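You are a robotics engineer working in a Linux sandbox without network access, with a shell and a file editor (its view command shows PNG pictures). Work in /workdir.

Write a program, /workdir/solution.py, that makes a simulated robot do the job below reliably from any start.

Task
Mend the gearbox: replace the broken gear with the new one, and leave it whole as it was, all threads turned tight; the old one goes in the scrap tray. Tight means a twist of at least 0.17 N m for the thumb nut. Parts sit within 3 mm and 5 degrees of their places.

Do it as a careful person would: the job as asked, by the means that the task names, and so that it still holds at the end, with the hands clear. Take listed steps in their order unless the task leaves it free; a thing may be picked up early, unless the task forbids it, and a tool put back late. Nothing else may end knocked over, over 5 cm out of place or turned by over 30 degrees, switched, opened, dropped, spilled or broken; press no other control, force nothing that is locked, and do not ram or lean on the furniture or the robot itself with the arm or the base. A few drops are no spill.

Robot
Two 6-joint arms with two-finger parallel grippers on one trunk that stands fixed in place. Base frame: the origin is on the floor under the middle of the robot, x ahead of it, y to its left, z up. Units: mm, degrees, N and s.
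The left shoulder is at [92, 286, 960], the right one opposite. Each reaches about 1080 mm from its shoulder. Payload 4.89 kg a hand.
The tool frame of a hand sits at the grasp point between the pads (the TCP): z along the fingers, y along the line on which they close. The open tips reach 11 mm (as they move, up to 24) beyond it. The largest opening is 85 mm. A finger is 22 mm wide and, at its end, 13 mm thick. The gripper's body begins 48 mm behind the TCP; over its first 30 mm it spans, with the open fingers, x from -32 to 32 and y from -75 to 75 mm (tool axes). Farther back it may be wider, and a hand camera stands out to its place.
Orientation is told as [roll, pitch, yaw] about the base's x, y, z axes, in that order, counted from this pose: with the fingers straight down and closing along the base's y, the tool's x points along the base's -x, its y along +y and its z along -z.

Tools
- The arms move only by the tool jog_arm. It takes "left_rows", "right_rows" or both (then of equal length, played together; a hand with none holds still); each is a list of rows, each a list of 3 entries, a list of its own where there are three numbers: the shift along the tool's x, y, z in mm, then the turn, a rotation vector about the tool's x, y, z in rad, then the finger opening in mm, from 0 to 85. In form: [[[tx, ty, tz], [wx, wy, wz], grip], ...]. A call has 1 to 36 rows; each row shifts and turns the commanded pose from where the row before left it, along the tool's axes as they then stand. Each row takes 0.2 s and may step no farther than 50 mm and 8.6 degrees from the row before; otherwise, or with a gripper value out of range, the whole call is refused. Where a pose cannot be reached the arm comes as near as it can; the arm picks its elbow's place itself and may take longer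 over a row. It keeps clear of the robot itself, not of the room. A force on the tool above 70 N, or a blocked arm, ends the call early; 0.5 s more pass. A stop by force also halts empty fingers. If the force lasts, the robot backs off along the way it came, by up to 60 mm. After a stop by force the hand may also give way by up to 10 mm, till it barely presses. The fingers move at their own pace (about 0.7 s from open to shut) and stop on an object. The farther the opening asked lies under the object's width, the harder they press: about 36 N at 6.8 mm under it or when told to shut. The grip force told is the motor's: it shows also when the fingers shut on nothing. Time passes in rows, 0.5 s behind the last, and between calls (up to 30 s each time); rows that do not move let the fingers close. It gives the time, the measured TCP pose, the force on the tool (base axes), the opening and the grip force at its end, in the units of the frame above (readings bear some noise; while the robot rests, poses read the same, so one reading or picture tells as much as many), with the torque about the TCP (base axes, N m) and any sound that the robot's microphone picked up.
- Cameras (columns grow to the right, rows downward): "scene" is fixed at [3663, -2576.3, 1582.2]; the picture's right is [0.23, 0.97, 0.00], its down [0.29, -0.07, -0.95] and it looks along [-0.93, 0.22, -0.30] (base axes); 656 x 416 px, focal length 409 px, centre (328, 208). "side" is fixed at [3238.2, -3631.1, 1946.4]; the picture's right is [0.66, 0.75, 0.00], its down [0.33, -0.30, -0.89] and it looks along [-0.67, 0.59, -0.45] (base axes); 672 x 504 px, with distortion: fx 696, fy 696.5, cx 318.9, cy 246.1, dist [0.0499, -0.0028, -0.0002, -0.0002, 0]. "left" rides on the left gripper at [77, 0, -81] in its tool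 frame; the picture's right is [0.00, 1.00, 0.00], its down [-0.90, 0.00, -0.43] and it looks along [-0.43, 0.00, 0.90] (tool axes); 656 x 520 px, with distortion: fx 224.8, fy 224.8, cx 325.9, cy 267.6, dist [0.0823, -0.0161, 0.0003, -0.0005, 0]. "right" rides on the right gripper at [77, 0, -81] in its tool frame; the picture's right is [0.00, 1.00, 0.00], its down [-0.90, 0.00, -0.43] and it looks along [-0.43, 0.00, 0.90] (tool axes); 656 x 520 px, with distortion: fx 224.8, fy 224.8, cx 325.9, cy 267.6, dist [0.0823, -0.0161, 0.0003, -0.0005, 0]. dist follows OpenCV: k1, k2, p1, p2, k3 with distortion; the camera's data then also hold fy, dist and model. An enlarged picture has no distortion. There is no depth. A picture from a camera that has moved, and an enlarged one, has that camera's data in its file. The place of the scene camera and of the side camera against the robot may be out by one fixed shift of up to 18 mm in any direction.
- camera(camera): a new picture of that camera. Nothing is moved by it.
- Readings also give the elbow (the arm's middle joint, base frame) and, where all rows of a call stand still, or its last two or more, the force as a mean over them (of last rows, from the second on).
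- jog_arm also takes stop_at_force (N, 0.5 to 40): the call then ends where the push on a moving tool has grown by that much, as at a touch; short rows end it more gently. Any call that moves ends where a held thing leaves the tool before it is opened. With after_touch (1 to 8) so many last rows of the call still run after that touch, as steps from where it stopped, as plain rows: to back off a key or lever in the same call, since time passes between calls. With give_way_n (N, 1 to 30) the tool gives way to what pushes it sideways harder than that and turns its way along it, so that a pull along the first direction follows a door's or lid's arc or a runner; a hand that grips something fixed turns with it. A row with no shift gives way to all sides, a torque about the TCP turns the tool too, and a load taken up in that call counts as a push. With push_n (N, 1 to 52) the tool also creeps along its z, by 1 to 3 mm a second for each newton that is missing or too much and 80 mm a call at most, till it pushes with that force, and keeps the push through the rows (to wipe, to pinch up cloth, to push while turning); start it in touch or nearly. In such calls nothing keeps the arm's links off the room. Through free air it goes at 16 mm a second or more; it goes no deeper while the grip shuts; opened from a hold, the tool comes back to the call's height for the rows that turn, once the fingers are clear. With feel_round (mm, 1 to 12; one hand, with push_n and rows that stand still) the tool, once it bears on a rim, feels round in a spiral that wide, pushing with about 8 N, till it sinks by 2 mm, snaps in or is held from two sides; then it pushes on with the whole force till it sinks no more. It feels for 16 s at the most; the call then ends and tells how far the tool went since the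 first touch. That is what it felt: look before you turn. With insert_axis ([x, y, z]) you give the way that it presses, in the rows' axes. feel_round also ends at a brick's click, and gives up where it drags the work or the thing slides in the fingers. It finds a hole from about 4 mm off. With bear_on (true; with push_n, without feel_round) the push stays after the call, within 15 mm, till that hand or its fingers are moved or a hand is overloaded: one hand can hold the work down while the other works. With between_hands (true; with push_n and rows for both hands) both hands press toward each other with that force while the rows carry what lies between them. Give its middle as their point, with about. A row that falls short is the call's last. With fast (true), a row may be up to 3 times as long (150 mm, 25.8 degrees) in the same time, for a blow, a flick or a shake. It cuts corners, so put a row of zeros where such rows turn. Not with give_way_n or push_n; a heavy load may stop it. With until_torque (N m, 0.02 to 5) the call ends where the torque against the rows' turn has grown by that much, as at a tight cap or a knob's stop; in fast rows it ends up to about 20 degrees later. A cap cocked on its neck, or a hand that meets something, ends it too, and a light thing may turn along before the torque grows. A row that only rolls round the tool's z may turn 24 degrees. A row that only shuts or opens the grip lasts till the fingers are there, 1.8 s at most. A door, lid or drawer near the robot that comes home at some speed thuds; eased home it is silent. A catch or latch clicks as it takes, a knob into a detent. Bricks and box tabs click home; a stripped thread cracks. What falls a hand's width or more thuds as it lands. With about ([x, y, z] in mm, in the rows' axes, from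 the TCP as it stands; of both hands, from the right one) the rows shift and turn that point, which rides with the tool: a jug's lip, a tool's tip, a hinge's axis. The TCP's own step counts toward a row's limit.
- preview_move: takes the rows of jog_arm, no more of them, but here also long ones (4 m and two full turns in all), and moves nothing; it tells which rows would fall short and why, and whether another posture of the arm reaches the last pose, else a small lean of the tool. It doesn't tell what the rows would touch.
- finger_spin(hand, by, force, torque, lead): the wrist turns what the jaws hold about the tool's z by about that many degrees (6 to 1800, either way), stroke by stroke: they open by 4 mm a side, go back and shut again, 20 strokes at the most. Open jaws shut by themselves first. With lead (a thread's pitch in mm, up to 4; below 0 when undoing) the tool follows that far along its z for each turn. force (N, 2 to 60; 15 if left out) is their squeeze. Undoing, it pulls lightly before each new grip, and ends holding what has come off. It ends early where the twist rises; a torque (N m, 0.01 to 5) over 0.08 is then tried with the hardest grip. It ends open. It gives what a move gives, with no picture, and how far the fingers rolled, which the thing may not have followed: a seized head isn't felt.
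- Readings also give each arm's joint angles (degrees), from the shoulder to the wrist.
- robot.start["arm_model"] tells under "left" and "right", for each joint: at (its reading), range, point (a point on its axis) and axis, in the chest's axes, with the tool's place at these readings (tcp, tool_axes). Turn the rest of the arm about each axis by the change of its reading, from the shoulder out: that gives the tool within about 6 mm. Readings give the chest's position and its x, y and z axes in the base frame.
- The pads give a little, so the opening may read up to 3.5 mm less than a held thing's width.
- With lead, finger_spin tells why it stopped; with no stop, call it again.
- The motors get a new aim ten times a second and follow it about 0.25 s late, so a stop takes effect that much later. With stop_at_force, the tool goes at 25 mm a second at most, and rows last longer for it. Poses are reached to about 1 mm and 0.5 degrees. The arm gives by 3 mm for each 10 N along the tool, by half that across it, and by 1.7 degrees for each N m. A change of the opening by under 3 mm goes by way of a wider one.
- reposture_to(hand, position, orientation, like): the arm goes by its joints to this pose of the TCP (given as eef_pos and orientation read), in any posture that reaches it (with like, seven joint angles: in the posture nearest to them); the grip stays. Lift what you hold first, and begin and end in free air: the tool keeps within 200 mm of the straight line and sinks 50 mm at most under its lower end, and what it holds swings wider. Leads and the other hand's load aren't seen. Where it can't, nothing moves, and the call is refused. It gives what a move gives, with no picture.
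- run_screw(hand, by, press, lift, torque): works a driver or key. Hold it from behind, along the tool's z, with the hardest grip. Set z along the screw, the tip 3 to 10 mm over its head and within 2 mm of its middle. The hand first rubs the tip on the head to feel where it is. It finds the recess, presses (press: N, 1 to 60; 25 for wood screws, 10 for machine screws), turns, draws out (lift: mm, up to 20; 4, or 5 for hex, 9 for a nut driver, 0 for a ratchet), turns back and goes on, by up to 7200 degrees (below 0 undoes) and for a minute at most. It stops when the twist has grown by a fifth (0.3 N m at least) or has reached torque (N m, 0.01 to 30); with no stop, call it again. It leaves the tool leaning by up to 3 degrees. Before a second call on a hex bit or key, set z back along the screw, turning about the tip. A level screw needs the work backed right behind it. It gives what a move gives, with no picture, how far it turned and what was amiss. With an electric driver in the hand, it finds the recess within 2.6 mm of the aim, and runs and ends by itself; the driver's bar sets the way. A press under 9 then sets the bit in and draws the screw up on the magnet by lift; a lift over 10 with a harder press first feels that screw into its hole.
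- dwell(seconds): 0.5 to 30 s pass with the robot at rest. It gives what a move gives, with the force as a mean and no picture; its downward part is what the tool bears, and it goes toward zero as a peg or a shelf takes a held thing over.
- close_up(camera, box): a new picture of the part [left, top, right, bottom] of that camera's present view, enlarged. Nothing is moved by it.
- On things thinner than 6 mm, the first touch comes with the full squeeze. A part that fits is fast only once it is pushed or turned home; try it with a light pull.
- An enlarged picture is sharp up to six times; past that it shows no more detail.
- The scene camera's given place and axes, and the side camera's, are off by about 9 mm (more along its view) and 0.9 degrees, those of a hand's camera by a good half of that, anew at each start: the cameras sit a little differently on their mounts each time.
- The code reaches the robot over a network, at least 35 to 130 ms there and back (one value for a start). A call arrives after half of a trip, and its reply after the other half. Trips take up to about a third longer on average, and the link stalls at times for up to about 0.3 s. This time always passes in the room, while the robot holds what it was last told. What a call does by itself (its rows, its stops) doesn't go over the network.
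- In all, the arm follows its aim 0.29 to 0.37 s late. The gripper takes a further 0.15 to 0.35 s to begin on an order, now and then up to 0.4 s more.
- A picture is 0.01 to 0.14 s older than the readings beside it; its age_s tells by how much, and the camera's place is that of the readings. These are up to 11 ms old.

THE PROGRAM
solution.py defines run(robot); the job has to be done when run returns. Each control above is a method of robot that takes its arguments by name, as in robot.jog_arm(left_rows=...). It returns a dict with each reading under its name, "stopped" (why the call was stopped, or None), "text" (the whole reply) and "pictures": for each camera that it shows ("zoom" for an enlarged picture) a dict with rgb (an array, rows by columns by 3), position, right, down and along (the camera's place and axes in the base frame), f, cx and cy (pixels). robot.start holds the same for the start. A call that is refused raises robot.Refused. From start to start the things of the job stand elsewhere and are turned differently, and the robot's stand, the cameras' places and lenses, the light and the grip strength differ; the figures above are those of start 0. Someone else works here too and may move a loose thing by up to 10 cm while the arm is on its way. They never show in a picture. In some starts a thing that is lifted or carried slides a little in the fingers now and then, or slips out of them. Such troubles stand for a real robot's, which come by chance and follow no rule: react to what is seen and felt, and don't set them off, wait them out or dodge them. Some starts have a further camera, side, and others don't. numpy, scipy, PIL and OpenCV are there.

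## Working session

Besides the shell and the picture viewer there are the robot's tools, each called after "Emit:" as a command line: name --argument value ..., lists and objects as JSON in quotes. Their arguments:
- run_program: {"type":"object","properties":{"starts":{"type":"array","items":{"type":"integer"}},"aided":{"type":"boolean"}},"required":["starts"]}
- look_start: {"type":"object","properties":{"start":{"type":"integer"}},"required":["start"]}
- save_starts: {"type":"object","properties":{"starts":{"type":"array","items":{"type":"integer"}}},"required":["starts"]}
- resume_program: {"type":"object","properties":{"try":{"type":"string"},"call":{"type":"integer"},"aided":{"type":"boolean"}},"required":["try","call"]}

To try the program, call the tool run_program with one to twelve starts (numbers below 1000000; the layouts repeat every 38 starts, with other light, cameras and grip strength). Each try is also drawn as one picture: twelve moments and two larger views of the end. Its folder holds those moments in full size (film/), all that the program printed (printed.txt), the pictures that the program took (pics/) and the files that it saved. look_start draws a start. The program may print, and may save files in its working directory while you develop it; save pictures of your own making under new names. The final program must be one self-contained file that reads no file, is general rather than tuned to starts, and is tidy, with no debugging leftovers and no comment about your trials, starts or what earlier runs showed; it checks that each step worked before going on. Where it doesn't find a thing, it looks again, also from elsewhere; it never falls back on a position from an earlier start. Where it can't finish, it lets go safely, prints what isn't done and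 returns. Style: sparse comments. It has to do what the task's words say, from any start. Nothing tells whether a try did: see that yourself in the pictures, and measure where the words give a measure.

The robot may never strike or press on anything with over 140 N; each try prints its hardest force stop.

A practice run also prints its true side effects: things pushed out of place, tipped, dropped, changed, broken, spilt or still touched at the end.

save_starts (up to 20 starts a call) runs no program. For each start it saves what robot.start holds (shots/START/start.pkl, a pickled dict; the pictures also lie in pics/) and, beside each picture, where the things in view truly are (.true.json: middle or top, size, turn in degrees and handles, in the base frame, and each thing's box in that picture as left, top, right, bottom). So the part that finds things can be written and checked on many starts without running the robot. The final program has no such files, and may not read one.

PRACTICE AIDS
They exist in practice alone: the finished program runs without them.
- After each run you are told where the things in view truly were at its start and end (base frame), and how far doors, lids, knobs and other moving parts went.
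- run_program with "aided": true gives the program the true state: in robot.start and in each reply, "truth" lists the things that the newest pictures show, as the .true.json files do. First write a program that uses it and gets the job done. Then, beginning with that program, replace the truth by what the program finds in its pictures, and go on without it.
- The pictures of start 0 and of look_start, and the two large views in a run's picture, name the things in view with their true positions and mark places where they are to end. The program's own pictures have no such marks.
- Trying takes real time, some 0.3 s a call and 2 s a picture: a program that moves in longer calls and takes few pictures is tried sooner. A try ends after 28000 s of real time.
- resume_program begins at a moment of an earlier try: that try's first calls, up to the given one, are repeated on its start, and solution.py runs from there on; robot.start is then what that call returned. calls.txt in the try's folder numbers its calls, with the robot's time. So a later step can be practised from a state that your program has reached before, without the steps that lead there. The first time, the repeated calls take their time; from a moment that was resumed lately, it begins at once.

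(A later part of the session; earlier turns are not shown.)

View /workdir/v/a.png

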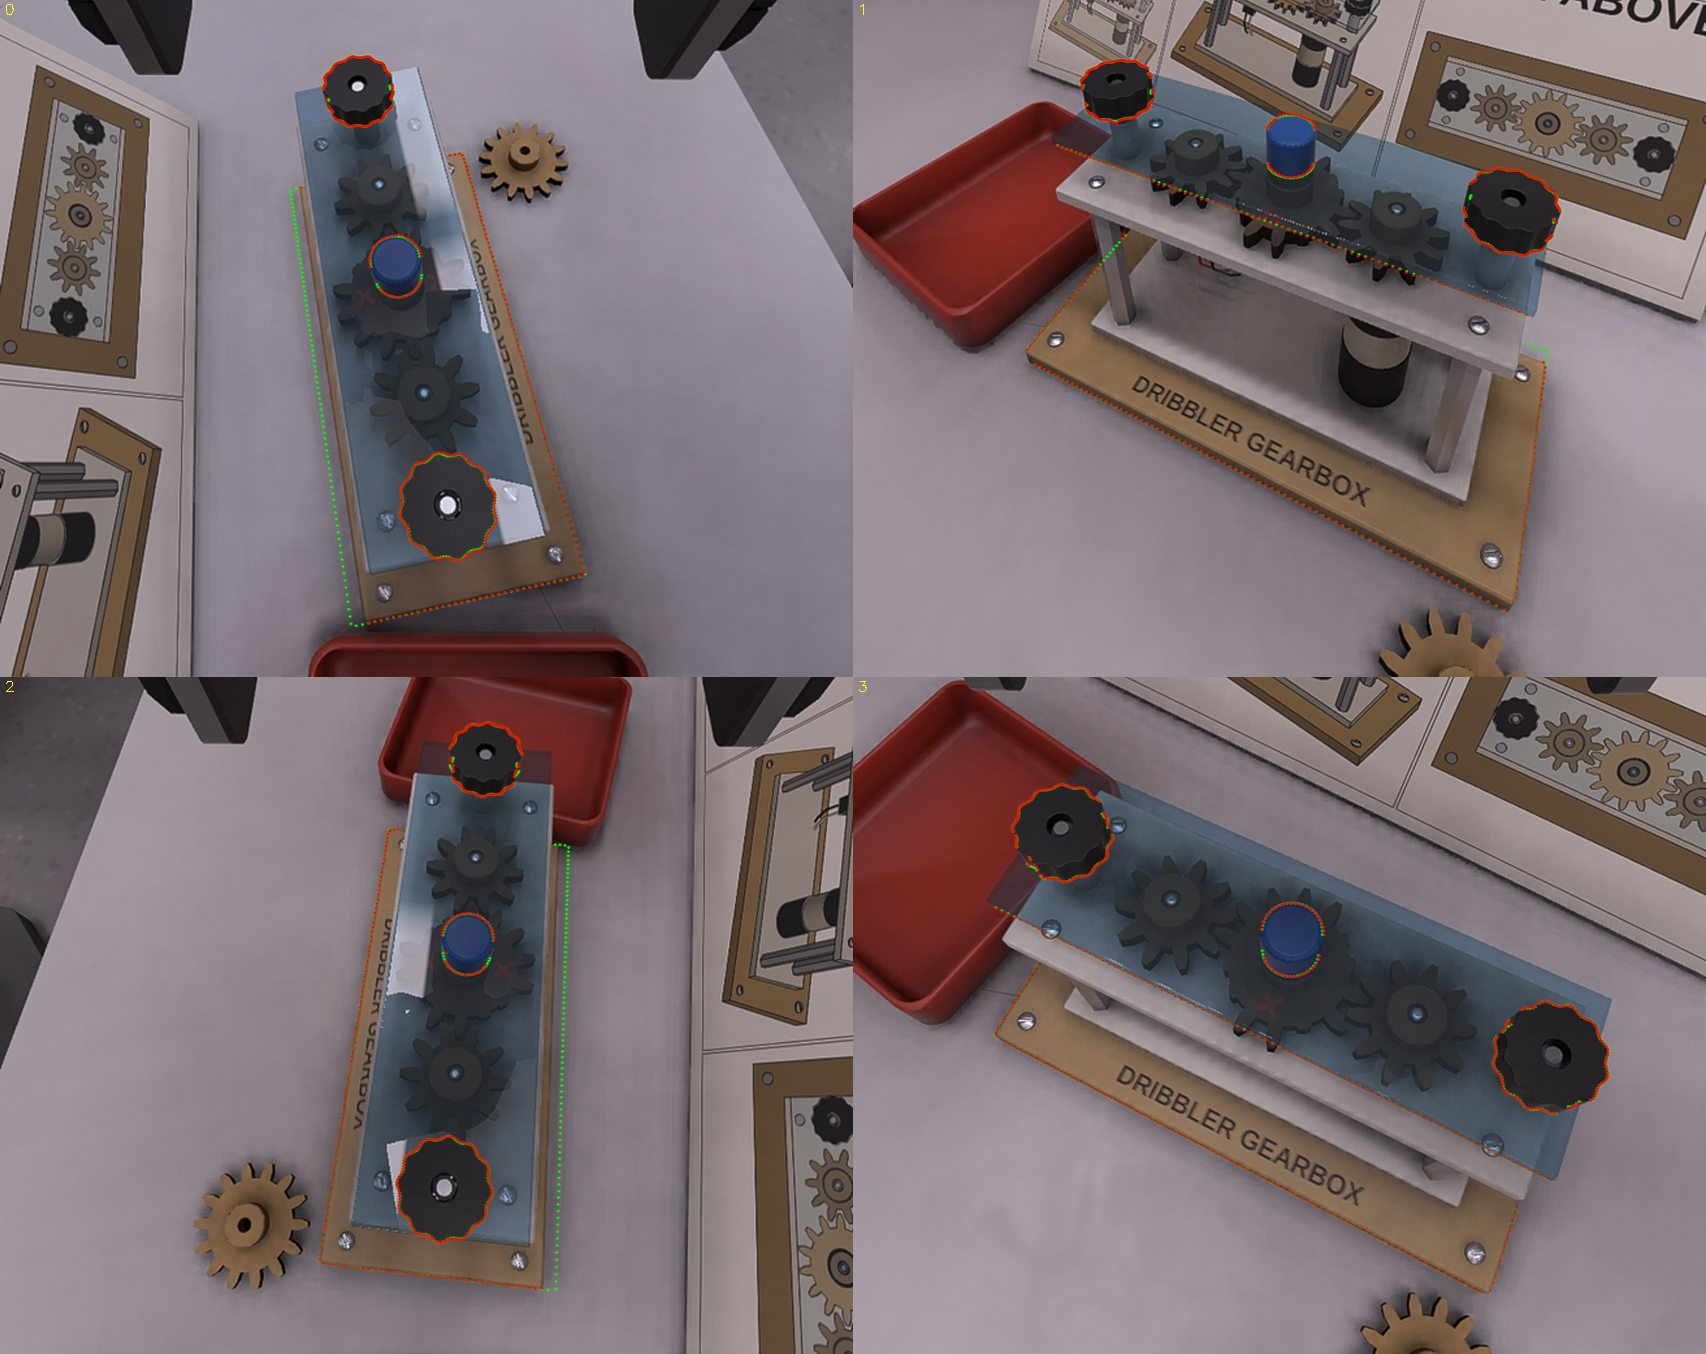

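```bash
cd /workdir && ls -la . src runs && cat src/a_vision.py
```

```text
.:
total 108
drwxr-xr-x  8 agent agent  4096 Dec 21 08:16 .
drwxr-xr-x 22 root  root   4096 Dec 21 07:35 ..
-rw-r--r--  1 agent agent   687 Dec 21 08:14 dev.py
-rw-r--r--  1 agent agent 21139 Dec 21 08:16 he.pkl
-rw-r--r--  1 agent agent   466 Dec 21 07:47 kin.py
-rw-r--r--  1 agent agent  2180 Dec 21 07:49 lib0.py
-rw-r--r--  1 agent agent  2358 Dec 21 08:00 lib1.py
-rw-r--r--  1 agent agent  2779 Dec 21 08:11 lib2.py
-rw-r--r--  1 agent agent   815 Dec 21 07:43 mont.py
drwxr-xr-x  2 agent agent  4096 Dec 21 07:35 pics
-rw-r--r--  1 agent agent   203 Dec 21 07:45 rot.py
drwxr-xr-x 20 agent agent  4096 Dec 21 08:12 runs
drwxr-xr-x 40 agent agent  4096 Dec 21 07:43 shots
-rw-r--r--  1 agent agent  3979 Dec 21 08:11 solution.py
drwxr-xr-x  2 agent agent  4096 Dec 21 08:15 src
drwxr-xr-x  3 agent agent  4096 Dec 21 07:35 start0
-rw-r--r--  1 agent agent   530 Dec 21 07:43 summ.py
-rw-r--r--  1 agent agent   832 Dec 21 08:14 t1.py
-rw-r--r--  1 agent agent  1225 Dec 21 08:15 t2.py
-rw-r--r--  1 agent agent  2967 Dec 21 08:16 t3.py
drwxr-xr-x  2 agent agent  4096 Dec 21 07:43 v
-rw-r--r--  1 agent agent   507 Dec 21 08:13 v1.py

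runs:
total 80
drwxr-xr-x 20 agent agent 4096 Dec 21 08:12 .
drwxr-xr-x  8 agent agent 4096 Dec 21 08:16 ..
drwxr-xr-x  4 agent agent 4096 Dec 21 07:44 003_start7
drwxr-xr-x  4 agent agent 4096 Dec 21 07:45 004_start7
drwxr-xr-x  4 agent agent 4096 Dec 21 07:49 005_start7
drwxr-xr-x  4 agent agent 4096 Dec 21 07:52 006_start7
drwxr-xr-x  4 agent agent 4096 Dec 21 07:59 007_start7
drwxr-xr-x  4 agent agent 4096 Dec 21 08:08 008_start7
drwxr-xr-x  4 agent agent 4096 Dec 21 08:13 009_start0
drwxr-xr-x  4 agent agent 4096 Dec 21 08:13 009_start1
drwxr-xr-x  4 agent agent 4096 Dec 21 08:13 009_start10
drwxr-xr-x  4 agent agent 4096 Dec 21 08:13 009_start15
drwxr-xr-x  4 agent agent 4096 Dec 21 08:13 009_start2
drwxr-xr-x  4 agent agent 4096 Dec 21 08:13 009_start3
drwxr-xr-x  4 agent agent 4096 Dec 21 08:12 009_start4
drwxr-xr-x  4 agent agent 4096 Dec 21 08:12 009_start5
drwxr-xr-x  4 agent agent 4096 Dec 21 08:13 009_start6
drwxr-xr-x  4 agent agent 4096 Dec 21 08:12 009_start7
drwxr-xr-x  4 agent agent 4096 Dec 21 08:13 009_start8
drwxr-xr-x  4 agent agent 4096 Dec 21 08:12 009_start9

src:
total 28
drwxr-xr-x 2 agent agent 4096 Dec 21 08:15 .
drwxr-xr-x 8 agent agent 4096 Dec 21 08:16 ..
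-rw-r--r-- 1 agent agent 9935 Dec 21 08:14 a_vision.py
-rw-r--r-- 1 agent agent 5795 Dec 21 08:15 b_shapes.py
import math

import cv2
import numpy as np
from scipy import ndimage
from scipy.optimize import least_squares
from scipy.spatial.transform import Rotation

UP = np.array([0.0, 0.0, 1.0])


def unit(v):
    return v / np.maximum(np.linalg.norm(v, axis=-1, keepdims=True), 1e-9)


def turn(vector):
    return Rotation.from_rotvec(np.asarray(vector, float), degrees=True).as_matrix()


def wrap(angle, period=360.0):
    return (angle + period / 2) % period - period / 2


def bearing(v):
    return math.degrees(math.atan2(v[1], v[0]))


class Frame:
    """A rigid pose: a place and three axes."""

    def __init__(self, p, R=0.0):
        self.p = np.array(p, float)
        self.R = turn(UP * R) if np.isscalar(R) else R

    def __call__(self, points):
        return np.asarray(points, float) @ self.R.T + self.p

    def __matmul__(self, other):
        return Frame(self(other.p), self.R @ other.R)

    def inverse(self):
        return Frame(-self.R.T @ self.p, self.R.T)

    def nudged(self, change):
        return Frame(self.p + change[:3], turn(change[3:6]) @ self.R)

    @property
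    def yaw(self):
        return bearing(self.R[:, 0])

    @property
    def tilt(self):
        return math.degrees(math.acos(np.clip(self.R[2, 2], -1, 1)))


class Lens:
    """What is learnt about one hand camera: its mounting error and its colour cast."""

    def __init__(self):
        self.error = np.zeros(6)
        self.white = np.ones(3)


class View:
    """A picture with its geometry and its colour channels."""

    def __init__(self, picture, lens):
        self.lens = lens
        self.rgb = np.asarray(picture["rgb"])
        self.size = np.array(self.rgb.shape[1::-1])
        self.given = Frame(picture["position"], np.c_[picture["right"], picture["down"], picture["along"]])
        self.f = np.array([picture["f"], picture.get("fy", picture["f"])])
        self.centre = np.array([picture["cx"], picture["cy"]]) - 0.5
        self.dist = np.array(picture.get("dist", np.zeros(5)), float)
        self.channels = {}

    @property
    def camera(self):
        return self.given @ Frame(self.lens.error[:3], turn(self.lens.error[3:]))

    def project(self, points):
        local = self.camera.inverse()(points)
        xy = local[..., :2] / np.maximum(local[..., 2:], 1e-3)
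        xy = np.clip(xy, -50, 50)
        if self.dist.any():
            k1, k2, p1, p2, k3 = self.dist
            x, y = xy[..., 0], xy[..., 1]
            r2 = np.minimum(x * x + y * y, 4.0)
            gain = 1 + r2 * (k1 + r2 * (k2 + r2 * k3))
            xy = np.stack([x * gain + 2 * p1 * x * y + p2 * (r2 + 2 * x * x),
                           y * gain + p1 * (r2 + 2 * y * y) + 2 * p2 * x * y], -1)
        return xy * self.f + self.centre

    def rays(self, pixels):
        xy = ((np.asarray(pixels, float) - self.centre) / self.f).reshape(-1, 1, 2)
        xy = cv2.undistortPoints(xy, np.eye(3), self.dist).reshape(-1, 2)
        return unit(np.c_[xy, np.ones(len(xy))] @ self.camera.R.T)

    def at_height(self, pixels, z):
        rays, origin = self.rays(pixels), self.camera.p
        return origin + rays * ((z - origin[2]) / np.minimum(rays[:, 2:], -1e-3))

    def inside(self, pixels, margin=1):
        return ((pixels >= margin) & (pixels <= self.size - 1 - margin)).all(-1)

    def scale(self, point):
        return self.f[0] / max(self.camera.inverse()(point)[2], 1.0)

    def channel(self, name):
        if name not in self.channels:
            smooth = cv2.GaussianBlur(self.rgb.astype(np.float32), (0, 0), 0.8)
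            r, g, b = np.moveaxis(np.log(smooth / self.lens.white.astype(np.float32) + 10), -1, 0)
            grey = (r + g + b) / 3
            self.channels.update(light=grey, dark=-grey, yellow=r - b, blue=b - r, red=r - g,
                                 brass=(r + g) / 2 - b + 0.5 * r)
        return self.channels[name]

    def sample(self, image, pixels, outside=np.nan):
        values = ndimage.map_coordinates(image, [pixels[..., 1], pixels[..., 0]], order=1, mode="nearest")
        return np.where(self.inside(pixels, 0), values, outside)


# ---- Outlines of the parts. A part's frame lies in the middle of its underside.

class Outline:
    """A closed curve drawn up from low to high; the channel is higher inside it than outside."""

    def __init__(self, curve, low, high, channel, step=1.0, at=(0, 0), weight=1.0):
        closed = np.vstack([curve, curve[:1]])
        run = np.r_[0, np.cumsum(np.linalg.norm(np.diff(closed, axis=0), axis=1))]
        marks = np.arange(step / 2, run[-1], step)

        def along(s):
            return np.stack([np.interp(s % run[-1], run, closed[:, k]) for k in (0, 1)], 1)

        tangent = unit(along(marks + 0.1) - along(marks - 0.1))
        self.xy = along(marks) + at
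        self.normal = np.c_[tangent[:, 1], -tangent[:, 0], np.zeros(len(marks))]
        self.low, self.high, self.channel, self.weight = low, high, channel, weight

    def seen_from(self, eye):
        facing = ((eye[:2] - self.xy) * self.normal[:, :2]).sum(1) > 0
        near, far = (self.low, self.high) if eye[2] > self.high else (self.high, self.low)
        return np.c_[self.xy, np.where(facing, near, far)], self.normal


def ring(radius, count=96):
    angle = np.arange(count) * 2 * np.pi / count
    return np.c_[np.cos(angle), np.sin(angle)] * (radius(angle)[:, None] if callable(radius) else radius)


def oblong(half_x, half_y, corner=0.5):
    arc = ring(corner, 32)
    return np.vstack([arc[8 * k:8 * k + 8] + np.multiply(sign, [half_x - corner, half_y - corner])
                      for k, sign in enumerate([(1, 1), (-1, 1), (-1, -1), (1, -1)])])


def toothed(teeth, flank):
    tooth = np.array([(x, -y) for x, y in flank] + flank[::-1])
    return np.vstack([tooth @ turn(UP * 360 * k / teeth)[:2, :2].T for k in range(teeth)])


def hidden(points, eye, blockers):
    """Which points lie behind an upright box (half_x, half_y) or cylinder (radius, None)."""
    result = np.zeros(len(points), bool)
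    for x, y, half_x, half_y, low, high in blockers:
        for z in np.linspace(low, high, 2 + int((high - low) / 5)):
            part = (z - points[:, 2]) / (eye[2] - points[:, 2] + 1e-9)
            offset = np.abs(points[:, :2] + part[:, None] * (eye[:2] - points[:, :2]) - (x, y))
            within = np.hypot(*offset.T) < half_x if half_y is None else (offset < (half_x, half_y)).all(1)
            result |= within & (part > 1e-4) & (part < 1)
    return result


class Shape:
    def __init__(self, outlines, blockers=()):
        self.outlines, self.blockers = outlines, blockers


class Matches:
    """Points of a shape's outline, each paired with the picture edge found across from it."""

    def __init__(self, view, shape, frame, reach, veil=None):
        self.view = view
        eye = frame.inverse()(view.camera.p)
        steps = np.arange(-reach - 1.5, reach + 1.6, 0.5)
        found = []
        for outline in shape.outlines:
            points, normals = outline.seen_from(eye)
            pixels = view.project(frame(points))
            along = unit(view.project(frame(points + 0.1 * np.cross(UP, normals))) - pixels)
            across = along[:, ::-1] * (1, -1)
            across *= np.sign(((view.project(frame(points + 0.1 * normals)) - pixels) * across).sum(1))[:, None]
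            shown = view.inside(pixels, 3) & ~hidden(points + 0.01 * normals, eye, shape.blockers)
            if veil is not None:
                shown &= ~veil(frame(points), view.camera.p)
            line = pixels[:, None] + steps[:, None] * across[:, None]
            image = view.channel(outline.channel)
            profile = sum(view.sample(image, line + k * along[:, None]) for k in (-0.8, 0, 0.8)) / 3
            fall = np.nan_to_num(profile[:, :-4] - profile[:, 4:])
            offsets = steps[2:-2]
            peak = (fall[:, 1:-1] >= fall[:, :-2]) & (fall[:, 1:-1] >= fall[:, 2:])
            best = 1 + np.argmax(peak * fall[:, 1:-1] * (1 - 0.5 * (offsets[1:-1] / reach) ** 2), 1)
            rows = np.arange(len(best))
            before, top, after = (fall[rows, best + k] for k in (-1, 0, 1))
            shift = offsets[best] + 0.25 * (before - after) / np.minimum(before - 2 * top + after, -1e-6)
            weight = outline.weight * np.clip(top / 0.15, 0, 1) * (top > 0.04) * peak[rows, best - 1]
            found.append([a[shown] for a in (points, pixels + shift[:, None] * across, across, weight)])
        self.points, self.pixels, self.across, self.weight = (np.concatenate(a) for a in zip(*found))

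    def misses(self, frame):
        return ((self.view.project(frame(self.points)) - self.pixels) * self.across).sum(1)

    def residuals(self, frame):
        return self.weight * self.misses(frame)

    def share(self, frame, tolerance=1.2):
        """The part of the visible outline that lies on an edge."""
        if len(self.weight) < 20:
            return 0.0
        return float(((np.abs(self.misses(frame)) < tolerance) & (self.weight > 0)).mean())


def solve(residuals, start, spread, scale):
    """Robust least squares; spread tells how far each unknown may be from zero."""
    def terms(x):
        r = residuals(x) / scale
        return np.r_[np.sign(r) * np.sqrt(np.log1p(r * r)), x / spread]

    return least_squares(terms, start, x_scale=np.minimum(spread, 1.0), max_nfev=12).x


def fit(view, shape, frame, spread, reaches=(8, 4, 2.5), veil=None):
    """Moves a frame till the shape lies on the picture's edges; gives it and the share that matches."""
    spread = np.array(spread, float)
    free, change = spread > 0, np.zeros(6)

    def moved(x):
        change[free] = x
        return frame.nudged(change)

    x = np.zeros(free.sum())
    for reach in reaches:
        matches = Matches(view, shape, moved(x), reach, veil)
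        x = solve(lambda y: matches.residuals(moved(y)), x, spread[free], reach / 4)
    return moved(x), matches.share(moved(x))
```

```bash
cd /workdir && cat src/b_shapes.py && cat lib2.py
```

```text
STUD = 68.0
PINION = 36.5
GEAR_SEAT = 94.6
COVER_SEAT = 111.0
NUT_SEAT = 115.0
BOX_TOP = 129.0
TOOTH = 360 / 14
PINION_TOOTH = 36.0


def gear_shape(teeth, root, tip):
    rim = toothed(teeth, [(tip, 0.8), (tip - 3.0, 2.0), (root - 0.12, 2.0)][::-1])
    return Shape([Outline(rim, 6, 6, "brass", 0.8), Outline(ring(2.75), 15, 15, "dark", 0.6)],
                 [(0, 0, 8.3, None, 6.01, 14.99)])


def nut_outline(at=(0, 0), z=0.0):
    return Outline(ring(lambda a: 12.0 + 0.5 * np.cos(12 * a)), z + 3, z + 13, "dark", 0.7, at)


def cover_outlines(z=0.0):
    return [Outline(oblong(80, 24), z, z + 4, "blue", 2.0), Outline(ring(7.9), z + 4, z + 17.4, "blue", 1.0)]


def box_shape(D=(100,48,8,160/2,24)):
    base = Outline(oblong(D[0], D[1], 1.0), 0, D[2], "yellow", 2.5)
    nuts = [nut_outline((x, 0), NUT_SEAT) for x in (-STUD, STUD)]
    blockers = [(0, 0, 81, 29, 88, 94), (0, 0, 80, 24, COVER_SEAT + 0.01, NUT_SEAT - 0.01)]
    blockers += [(x, 0, 11.3, None, NUT_SEAT + 3.01, NUT_SEAT + 12.99) for x in (-STUD, STUD)]
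    return Shape([base, *nuts, *cover_outlines(COVER_SEAT)], blockers)


GEAR = gear_shape(14, 17.25, 23.55)
SMALL_GEAR = gear_shape(10, 11.25, 17.55)
NUT = Shape([nut_outline()])
COVER = Shape(cover_outlines())
GEARBOX = box_shape()
KNOB = np.array([0, 0, COVER_SEAT + 11.0])


def blobs(mask, least):
    count, _, stats, centres = cv2.connectedComponentsWithStats(mask.astype(np.uint8))
    return [(centres[k], stats[k, cv2.CC_STAT_AREA]) for k in range(1, count) if stats[k, cv2.CC_STAT_AREA] >= least]


def balance(view):
    """Takes the brightest large surface, the bench, as white."""
    pixels = view.rgb.reshape(-1, 3).astype(float)
    level = pixels.min(1)
    low, high = np.percentile(level, [82, 97])
    white = np.median(pixels[(level >= low) & (level <= high)], 0)
    view.lens.white = white / white.mean()


def knob_blobs(view):
    return blobs((view.channel("blue") > 0.62) & (view.channel("blue") + view.channel("red") > 0.25), 6)


def box_likeness(view, knob):
    """How well two dark nuts and a blue plate surround a knob, and the turn at which they do."""
    yaws = np.arange(0, 180, 2.0)
    way = np.stack([np.cos(np.radians(yaws)), np.sin(np.radians(yaws)), 0 * yaws], 1)[:, None]
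    side = np.cross(UP, way)

    def mean(channel, places, z):
        x, y = np.array(places, float).T[:, None, :, None]
        values = view.sample(view.channel(channel), view.project(knob + x * way + y * side + z * UP))
        return np.nan_to_num(values.mean(1), nan=0.0)

    plate = [(x, y) for x in (-50, -22, 22, 50) for y in (-19, 19)]
    rim = ring(7.5, 8)
    dark = np.maximum(*(mean("light", rim + (x, 0), 2) for x in (-STUD, STUD)))
    around = mean("light", [(x, y) for x in (-100, 100) for y in (-12, 12)], 0)
    score = np.minimum(np.clip(around - dark, 0, 1.0), 5 * mean("blue", plate, -7)) * (dark > 0)
    score += 0.2 * np.clip(around - dark, 0, 2) * (score > 0)
    best = int(np.argmax(ndimage.uniform_filter1d(score, 3, mode="wrap")))
    return score[best], yaws[best]


def find_gearbox(views):
    """Triangulates the blue knob that has a thumb nut on either side."""
    sights = [(view, view.rays(pixel)[0], area) for view in views for pixel, area in knob_blobs(view)]
    best, found = 0.45, None
    for k, (one, a, area_a) in enumerate(sights):
        for two, b, area_b in sights[:k]:
            if one is two or a @ b > math.cos(math.radians(20)):
                continue
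            s, t = np.linalg.lstsq(np.c_[a, -b], two.camera.p - one.camera.p, rcond=None)[0]
            p, q = one.camera.p + s * a, two.camera.p + t * b
            areas = np.array([area_a / one.scale(p) ** 2, area_b / two.scale(q) ** 2])
            if min(s, t) < 80 or np.linalg.norm(p - q) > 25 or areas.min() < 70 or areas.max() > 700:
                continue
            (score_a, yaw_a), (score_b, yaw_b) = box_likeness(one, p), box_likeness(two, q)
            if min(score_a, score_b) > best and abs(wrap(yaw_a - yaw_b, 180)) < 12:
                best = min(score_a, score_b)
                found = Frame((p + q) / 2 - KNOB, wrap(yaw_a + wrap(yaw_b - yaw_a, 180) / 2, 180))
    return found


def calibrate(views, box, shape=None):
    """Finds the gearbox's pose and the cameras' mounting errors together from views of the gearbox."""
    shape = shape or GEARBOX
    lenses = list({id(view.lens): view.lens for view in views}.values())
    matches = []
    for view in views:
        knob = box(KNOB)
        spots = [view.at_height(pixel, knob[2])[0] for pixel, _ in knob_blobs(view) if _ > 60 * view.scale(knob) ** 2]
        spot = min(spots, key=lambda p: np.linalg.norm(p - knob), default=None)
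        if spot is None or np.linalg.norm(spot - knob) > 35:
            continue
        guess = Frame(spot - KNOB, box.yaw + wrap(box_likeness(view, spot)[1] - box.yaw, 180))
        frame, share = fit(view, shape, guess, [4, 4, 6, 1.5, 1.5, 3], (14, 10, 7, 4, 2.5))
        if share > 0.4:
            matches.append(Matches(view, shape, frame, 2.5))

    def placed(x):
        for k, lens in enumerate(lenses):
            lens.error = x[4 + 6 * k:10 + 6 * k].copy()
        return box.nudged(np.r_[x[:3], 0, 0, x[3]])

    def residuals(x):
        frame = placed(x)
        return np.concatenate([m.residuals(frame) for m in matches])

    if not matches:
        return box, []
    spread = np.r_[30, 30, 30, 10, np.tile([4, 4, 4, 0.5, 0.5, 0.5], len(lenses))]
    x = np.r_[np.zeros(4), np.concatenate([lens.error for lens in lenses])]
    for scale in (30, 4, 1):
        x = solve(residuals, x, spread, scale)
    matches = [Matches(m.view, shape, placed(x), 2.5) for m in matches]
    frame = placed(solve(residuals, x, spread, 0.7))
    return frame, [m.view for m in matches if m.share(frame) > 0.4]
import numpy as np, cv2, math, pickle
from scipy.spatial.transform import Rotation as Rot
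np.set_printoptions(suppress=True,precision=2)
DOWN=np.diag([-1.,1.,-1.]); UP=np.array([0,0,1.])
def rz(a): return Rot.from_euler('z',a,degrees=True).as_matrix()
def unit(v): return v/np.linalg.norm(v)
class Pose:
    def __init__(s,p,yaw,lean=(0,0)):
        s.p=np.array(p,float); s.yaw=float(yaw); s.lean=np.array(lean,float)
    @property
    def R(s): return Rot.from_rotvec([-s.lean[1],s.lean[0],0],degrees=True).as_matrix()@rz(s.yaw)@DOWN
    def mix(s,o,t): return Pose(s.p+(o.p-s.p)*t,s.yaw+(o.yaw-s.yaw)*t,s.lean+(o.lean-s.lean)*t)
class Hand:
    def __init__(s,robot,side):
        s.r=robot;s.side=side;s.g=85.
        s.base=np.array([60,420 if side=='left' else -420,960.]); s.d=-134 if side=='left' else 134
        o=robot.start; s.aim=Pose(o[side+'_eef_pos'],0); pic=o['pictures'][side]; s.pic=pic
        R=s.aim.R; s.mp=R.T@(pic['position']-s.aim.p); s.mR=R.T@np.c_[pic['right'],pic['down'],pic['along']]
    def ik(s,q):
        z=q.R[:,2]; w=q.p-242*z-s.base; r=np.hypot(*w[:2]); phi=math.atan2(w[1],w[0])-math.asin(s.d/r)
        n=np.array([-math.sin(phi),math.cos(phi),0]); e=w-100*unit(np.cross(z,n))-s.d*n
        return 817-np.linalg.norm(e),math.degrees(phi)
    def rows(s,q,g=None,n=None):
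        a=s.aim; g=s.g if g is None else g
        n=n or max(1,math.ceil(np.linalg.norm(q.p-a.p)/45),math.ceil((abs(q.yaw-a.yaw)+np.linalg.norm(q.lean-a.lean))/8.4))
        rows=[];last=a
        for i in range(1,n+1):
            m=a.mix(q,i/n); rows.append([(last.R.T@(m.p-last.p)).tolist(),Rot.from_matrix(last.R.T@m.R).as_rotvec().tolist(),float(g)]); last=m
        s.aim=q;s.g=g
        return rows
    def go(s,q,g=None,**kw):
        o=s.r.jog_arm(**{s.side+'_rows':s.rows(q,g)},**kw); s.o=o
        e=np.array(o[s.side+'_eef_pos'])-q.p
        if o['stopped'] or np.abs(e).max()>2: print('!!',s.side,q.p,q.yaw,q.lean,e,o['stopped'])
        return o
    def view(s,target,dist,yaw,lean):
        inward=unit((s.base-target)[:2])
        for l in np.arange(lean,60,2):
            q=Pose([0,0,0],yaw,inward*l); q.p=target-q.R@(s.mp+dist*s.mR@unit(np.array([0,-.12,1])))
            if s.ik(q)[0]>8: return q
    def zoom(s,P):
        q=s.aim; c=(np.array(P)-q.p-q.R@s.mp)@(q.R@s.mR); p=s.pic
        uv=c[:,:2]/c[:,2:]; uv=uv*(1+p['dist'][0]*(uv**2).sum(1,keepdims=True))*p['f']+[p['cx'],p['cy']]
        H,W=p['rgb'].shape[:2]
        lo=np.clip(uv.min(0)-10,0,[W,H]);hi=np.clip(uv.max(0)+10,0,[W,H])
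        return s.r.close_up(camera=s.side,box=[int(v) for v in(*lo,*hi)])
def both(robot,L,R,ql,qr):
    a,b=L.aim,R.aim; n=max(len(L.rows(ql)),len(R.rows(qr))); L.aim,R.aim=a,b
    return robot.jog_arm(left_rows=L.rows(ql,n=n),right_rows=R.rows(qr,n=n))
```

```bash
cd /workdir && cat t2.py t3.py dev.py mont.py rot.py summ.py; tail -80 solution.py
```

```text
from dev import *
import time
exec(open('src/a_vision.py').read());exec(open('src/b_shapes.py').read())
ims=[];out={}
for s in (0,1,2,3,4,5,6,7,8,9,10,15):
    D=pickle.load(open(f'runs/009_start{s}/data.pkl','rb'))
    ln={'left':Lens(),'right':Lens()}
    sv=[View(o['pictures'][side],ln[side]) for side,o in D['survey']]
    for v in sv[:2]: balance(v)
    t=time.time()
    b=find_gearbox(sv[:2])
    tr=np.array([*D['c'][:2],740])
    if b is None: print(s,'none',[len(knob_blobs(v)) for v in sv[:2]]);continue
    print(s,'coarse',b.p-tr,round(wrap(b.yaw-D['yaw'],180),1),ln['left'].white,end=' ')
    for side in ln:
        vs=[View(z['pictures']['zoom'],ln[side]) for sd,r,z in D['cal'] if sd==side]
        f,good=calibrate(vs,b)
        print('\n    ',side,f.p-tr,round(wrap(f.yaw-D['yaw'],180),2),ln[side].error,[round(Matches(v,GEARBOX,f,2.5).share(f),2) for v in vs],len(good),end='')
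        out[s,side]=ln[side].error
        if s==3 and side=='left':
            for v in vs:
                m=Matches(v,GEARBOX,f,2.5); ims.append(draw(v,[(v.project(f(m.points)),(0,255,0)),(m.pixels[m.weight>0],(0,0,255))],1.4))
    print(round(time.time()-t,1))
mont(ims,'v/a.png',2)
pickle.dump(out,open('err.pkl','wb'))
from dev import *
exec(open('src/a_vision.py').read());exec(open('src/b_shapes.py').read())
V=[]
for s in (0,1,2,4,5,7,10,15):
    D=pickle.load(open(f'runs/009_start{s}/data.pkl','rb'))
    ln={'left':Lens(),'right':Lens()}
    for side,o in D['survey'][:2]: balance(View(o['pictures'][side],ln[side]))
    box=Frame([*D['c'][:2],740],D['yaw'])
    for sd,r,z in D['cal']:
        v=View(z['pictures']['zoom'],ln[sd]); knob=box(KNOB)
        spots=[v.at_height(p,knob[2])[0] for p,a in knob_blobs(v) if a>60*v.scale(knob)**2]
        spot=min(spots,key=lambda p:np.linalg.norm(p-knob))
        f,sh=fit(v,GEARBOX,Frame(spot-KNOB,box.yaw),[4,4,6,1.5,1.5,3],(14,10,7,4,2.5))
        V.append([s,sd,v,f,sh,box])
print([round(v[4],2) for v in V])
V=[v for v in V if v[4]>.7]
names='bx by bz nr nlo nhi cx cy clo chi kr khi'.split()
D0=np.array([100,48,8,12,118,128,80,24,111,115,7.9,128.4])
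def shape(D):
    s=box_shape(); d=dict(zip(names,D))
    s.outlines=[Outline(oblong(d['bx'],d['by'],1.),0,d['bz'],'yellow',2.5),*[Outline(ring(lambda a:d['nr']+.5*np.cos(12*a)),d['nlo'],d['nhi'],'dark',.7,(x,0)) for x in(-68,68)],
      Outline(oblong(d['cx'],d['cy']),d['clo'],d['chi'],'blue',2.),Outline(ring(d['kr']),115,d['khi'],'blue',1.)]
    return s
def deform(P,D,dD):
    d=dict(zip(names,D));e=dict(zip(names,dD));Q=P.copy()
    b=P[:,2]<20; Q[b,0]*=1+e['bx']/d['bx'];Q[b,1]*=1+e['by']/d['by'];Q[b&(P[:,2]>1),2]+=e['bz']
    rn=np.hypot(np.abs(P[:,0])-68,P[:,1]); n=(rn<13)&(P[:,2]>116.5); c=np.c_[np.sign(P[:,0])*68,0*rn]
    Q[n,:2]=c[n]+(P[n,:2]-c[n])*(1+e['nr']/12);Q[n&(P[:,2]>123),2]+=e['nhi'];Q[n&(P[:,2]<123),2]+=e['nlo']
    k=~b&(np.hypot(P[:,0],P[:,1])<9);Q[k,:2]*=1+e['kr']/8;Q[k&(P[:,2]>120),2]+=e['khi']
    c=~b&~n&~k;Q[c,0]*=1+e['cx']/80;Q[c,1]*=1+e['cy']/24;Q[c&(P[:,2]>113),2]+=e['chi'];Q[c&(P[:,2]<113),2]+=e['clo']
    return Q
for it in range(4):
    S=shape(D0);A=np.zeros((12,12));bb=np.zeros(12);tot=[]
    for e in V:
        v=e[2];e[3],sh=fit(v,S,e[3],[4,4,6,1.5,1.5,3],(5,3) if it<2 else (2.5,));f=e[3];m=Matches(v,S,f,5 if it<2 else 2.5)
        r=m.misses(f);w=m.weight/np.sqrt(1+(r/(2 if it<2 else .7))**2);P=m.points.copy();tot.append(np.median(np.abs(r[m.weight>0])))
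        Jp=np.array([(m.misses(f.nudged(np.eye(6)[i]*.01))-r)/.01 for i in range(6)]).T*w[:,None];Jd=[]
        for i in range(12):
            m.points=deform(P,D0,np.eye(12)[i]*.01);Jd.append((m.misses(f)-r)/.01)
        Jd=np.array(Jd).T*w[:,None];Pr=lambda X:X-Jp@np.linalg.lstsq(Jp,X,rcond=None)[0]
        A+=Pr(Jd).T@Pr(Jd);bb+=Pr(Jd).T@Pr(r*w)
    A[5,5]+=1e6;A[9,9]+=1e3
    D0=D0-np.linalg.solve(A,bb);print(dict(zip(names,np.round(D0,2).tolist())),np.mean(tot))
ims=[]
for e in V[8:12]:
    v,f=e[2],e[3];m=Matches(v,S,f,2.5); ims.append(draw(v,[(v.project(f(m.points)),(0,255,0)),(m.pixels[m.weight>0],(0,0,255))],1.3))
mont(ims,'v/a.png',2)
pickle.dump([(e[0],e[1],e[2].given.p,e[2].given.R,e[3].p,e[3].R,e[5].p,e[5].R) for e in V],open('he.pkl','wb'))
import sys,pickle,json,glob,cv2,numpy as np
np.set_printoptions(suppress=True,precision=2,linewidth=170)
from mont import mont
def draw(view,items,scale=1,crop=None,flip=True):
    im=cv2.resize(view.rgb[...,::-1].copy(),None,fx=scale,fy=scale,interpolation=cv2.INTER_CUBIC)
    for pts,col in items:
        for u in pts:
            if np.all(np.abs(u)<5000): cv2.circle(im,tuple(np.round(((u+.5)*scale-.5)*8).astype(int)),6,col,-1,cv2.LINE_AA,3)
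    return im[::-1,::-1].copy() if flip else im
def loadpic(path):
    p=json.load(open(path+'.json')); p={k:(np.array(v) if isinstance(v,list) else v) for k,v in p.items()}
    p['rgb']=cv2.imread(path+'.png')[...,::-1].copy(); return p
import sys,cv2,numpy as np
def mont(files,out,cols=3,scale=1.0,labels=None):
    ims=[]
    for i,f in enumerate(files):
        im=cv2.imread(f) if isinstance(f,str) else f.copy()
        if scale!=1: im=cv2.resize(im,None,fx=scale,fy=scale,interpolation=cv2.INTER_AREA if scale<1 else cv2.INTER_CUBIC)
        t=labels[i] if labels else (f[-28:] if isinstance(f,str) else str(i))
        cv2.putText(im,t,(4,14),0,0.5,(0,255,255),1)
        ims.append(im)
    h=max(i.shape[0] for i in ims); w=max(i.shape[1] for i in ims)
    rows=-(-len(ims)//cols)
    M=np.zeros((rows*h,cols*w,3),np.uint8)
    for k,im in enumerate(ims): M[k//cols*h:k//cols*h+im.shape[0],k%cols*w:k%cols*w+im.shape[1]]=im
    cv2.imwrite(out,M)
if __name__=='__main__':
    mont(sys.argv[4:],sys.argv[1],int(sys.argv[2]),float(sys.argv[3]))
import sys,cv2
from mont import mont
ims=[cv2.rotate(cv2.imread(f),cv2.ROTATE_180) for f in sys.argv[4:]]
mont(ims,sys.argv[1],int(sys.argv[2]),float(sys.argv[3]),labels=[f[-14:] for f in sys.argv[4:]])
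import pickle,json,glob
for s in range(38):
    d=pickle.load(open(f'shots/{s}/start.pkl','rb'))
    T={}
    for f in glob.glob(f'shots/{s}/pics/*.true.json'):
        for t in json.load(open(f))['things']:
            c=t.get('centre',t.get('top'))
            T[(t['name'],tuple(c))]=t
    print(s,'L',d['left_eef_pos'],d['left_orientation'],'R',d['right_eef_pos'],d['right_orientation'],d['chest position'],list(d['pictures']))
    for (n,c),t in sorted(T.items()):
        if n!='scrap': print('    ',n,c,t['size'],t['yaw'])
import numpy as np, cv2, math, pickle
from scipy.spatial.transform import Rotation as Rot
np.set_printoptions(suppress=True,precision=2)
DOWN=np.diag([-1.,1.,-1.]); UP=np.array([0,0,1.])
def rz(a): return Rot.from_euler('z',a,degrees=True).as_matrix()
def unit(v): return v/np.linalg.norm(v)
class Pose:
    def __init__(s,p,yaw,lean=(0,0)):
        s.p=np.array(p,float); s.yaw=float(yaw); s.lean=np.array(lean,float)
    @property
    def R(s): return Rot.from_rotvec([-s.lean[1],s.lean[0],0],degrees=True).as_matrix()@rz(s.yaw)@DOWN
    def mix(s,o,t): return Pose(s.p+(o.p-s.p)*t,s.yaw+(o.yaw-s.yaw)*t,s.lean+(o.lean-s.lean)*t)
class Hand:
    def __init__(s,robot,side):
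        s.r=robot;s.side=side;s.g=85.
        s.base=np.array([60,420 if side=='left' else -420,960.]); s.d=-134 if side=='left' else 134
        o=robot.start; s.aim=Pose(o[side+'_eef_pos'],0); pic=o['pictures'][side]; s.pic=pic
        R=s.aim.R; s.mp=R.T@(pic['position']-s.aim.p); s.mR=R.T@np.c_[pic['right'],pic['down'],pic['along']]
    def ik(s,q):
        z=q.R[:,2]; w=q.p-242*z-s.base; r=np.hypot(*w[:2]); phi=math.atan2(w[1],w[0])-math.asin(s.d/r)
        n=np.array([-math.sin(phi),math.cos(phi),0]); e=w-100*unit(np.cross(z,n))-s.d*n
        return 817-np.linalg.norm(e),math.degrees(phi)
    def rows(s,q,g=None,n=None):
        a=s.aim; g=s.g if g is None else g
        n=n or max(1,math.ceil(np.linalg.norm(q.p-a.p)/45),math.ceil((abs(q.yaw-a.yaw)+np.linalg.norm(q.lean-a.lean))/8.4))
        rows=[];last=a
        for i in range(1,n+1):
            m=a.mix(q,i/n); rows.append([(last.R.T@(m.p-last.p)).tolist(),Rot.from_matrix(last.R.T@m.R).as_rotvec().tolist(),float(g)]); last=m
        s.aim=q;s.g=g
        return rows
    def go(s,q,g=None,**kw):
        o=s.r.jog_arm(**{s.side+'_rows':s.rows(q,g)},**kw); s.o=o
        e=np.array(o[s.side+'_eef_pos'])-q.p
        if o['stopped'] or np.abs(e).max()>2: print('!!',s.side,q.p,q.yaw,q.lean,e,o['stopped'])
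        return o
    def view(s,target,dist,yaw,lean):
        inward=unit((s.base-target)[:2])
        for l in np.arange(lean,60,2):
            q=Pose([0,0,0],yaw,inward*l); q.p=target-q.R@(s.mp+dist*s.mR@unit(np.array([0,-.12,1])))
            if s.ik(q)[0]>8: return q
    def zoom(s,P):
        q=s.aim; c=(np.array(P)-q.p-q.R@s.mp)@(q.R@s.mR); p=s.pic
        uv=c[:,:2]/c[:,2:]; uv=uv*(1+p['dist'][0]*(uv**2).sum(1,keepdims=True))*p['f']+[p['cx'],p['cy']]
        H,W=p['rgb'].shape[:2]
        lo=np.clip(uv.min(0)-10,0,[W,H]);hi=np.clip(uv.max(0)+10,0,[W,H])
        return s.r.close_up(camera=s.side,box=[int(v) for v in(*lo,*hi)])
def both(robot,L,R,ql,qr):
    a,b=L.aim,R.aim; n=max(len(L.rows(ql)),len(R.rows(qr))); L.aim,R.aim=a,b
    return robot.jog_arm(left_rows=L.rows(ql,n=n),right_rows=R.rows(qr,n=n))
def run(robot):
    T={t['name']:t for t in robot.start['truth']}
    c=np.array(T['gear cover']['centre']); yaw=T['gear cover']['yaw']
    L,R=Hand(robot,'left'),Hand(robot,'right'); D={'start':robot.start,'c':c,'yaw':yaw,'survey':[],'cal':[]}
    both(robot,L,R,Pose([600,230,1120],0,[-20,0]),Pose([600,-230,1120],0,[-20,0]))
    for h in(L,R): D['survey'].append((h.side,robot.camera(camera=h.side)))
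    park={'left':Pose([450,330,1100],0),'right':Pose([450,-330,1100],0)}
    box=np.array([[x,y,z] for x,y,z in [(sx*a,sy*b,z) for sx in(-1,1) for sy in(-1,1) for a,b,z in((82,30,10),(105,48,-112))]])@rz(yaw).T+c
    for h,o in((L,R),(R,L)):
        head=math.degrees(math.atan2(*(c-h.base)[1::-1]))
        for k,(dy,lean) in enumerate(((0,30),(70,0),(0,0),(-70,0))):
            q=h.view(c,200,head+dy,lean)
            if k==0: r=both(robot,*( (L,R,q,park['right']) if h is L else (L,R,park['left'],q)))
            else: r=h.go(q)
            z=h.zoom(box); D['cal'].append((h.side,r,z))
            if k==2: D['survey'].append((h.side,robot.camera(camera=h.side)))
            print(h.side,q.p,q.lean,np.array(r[h.side+'_eef_pos'])-q.p,r['stopped'])
    pickle.dump(D,open('data.pkl','wb'))
```

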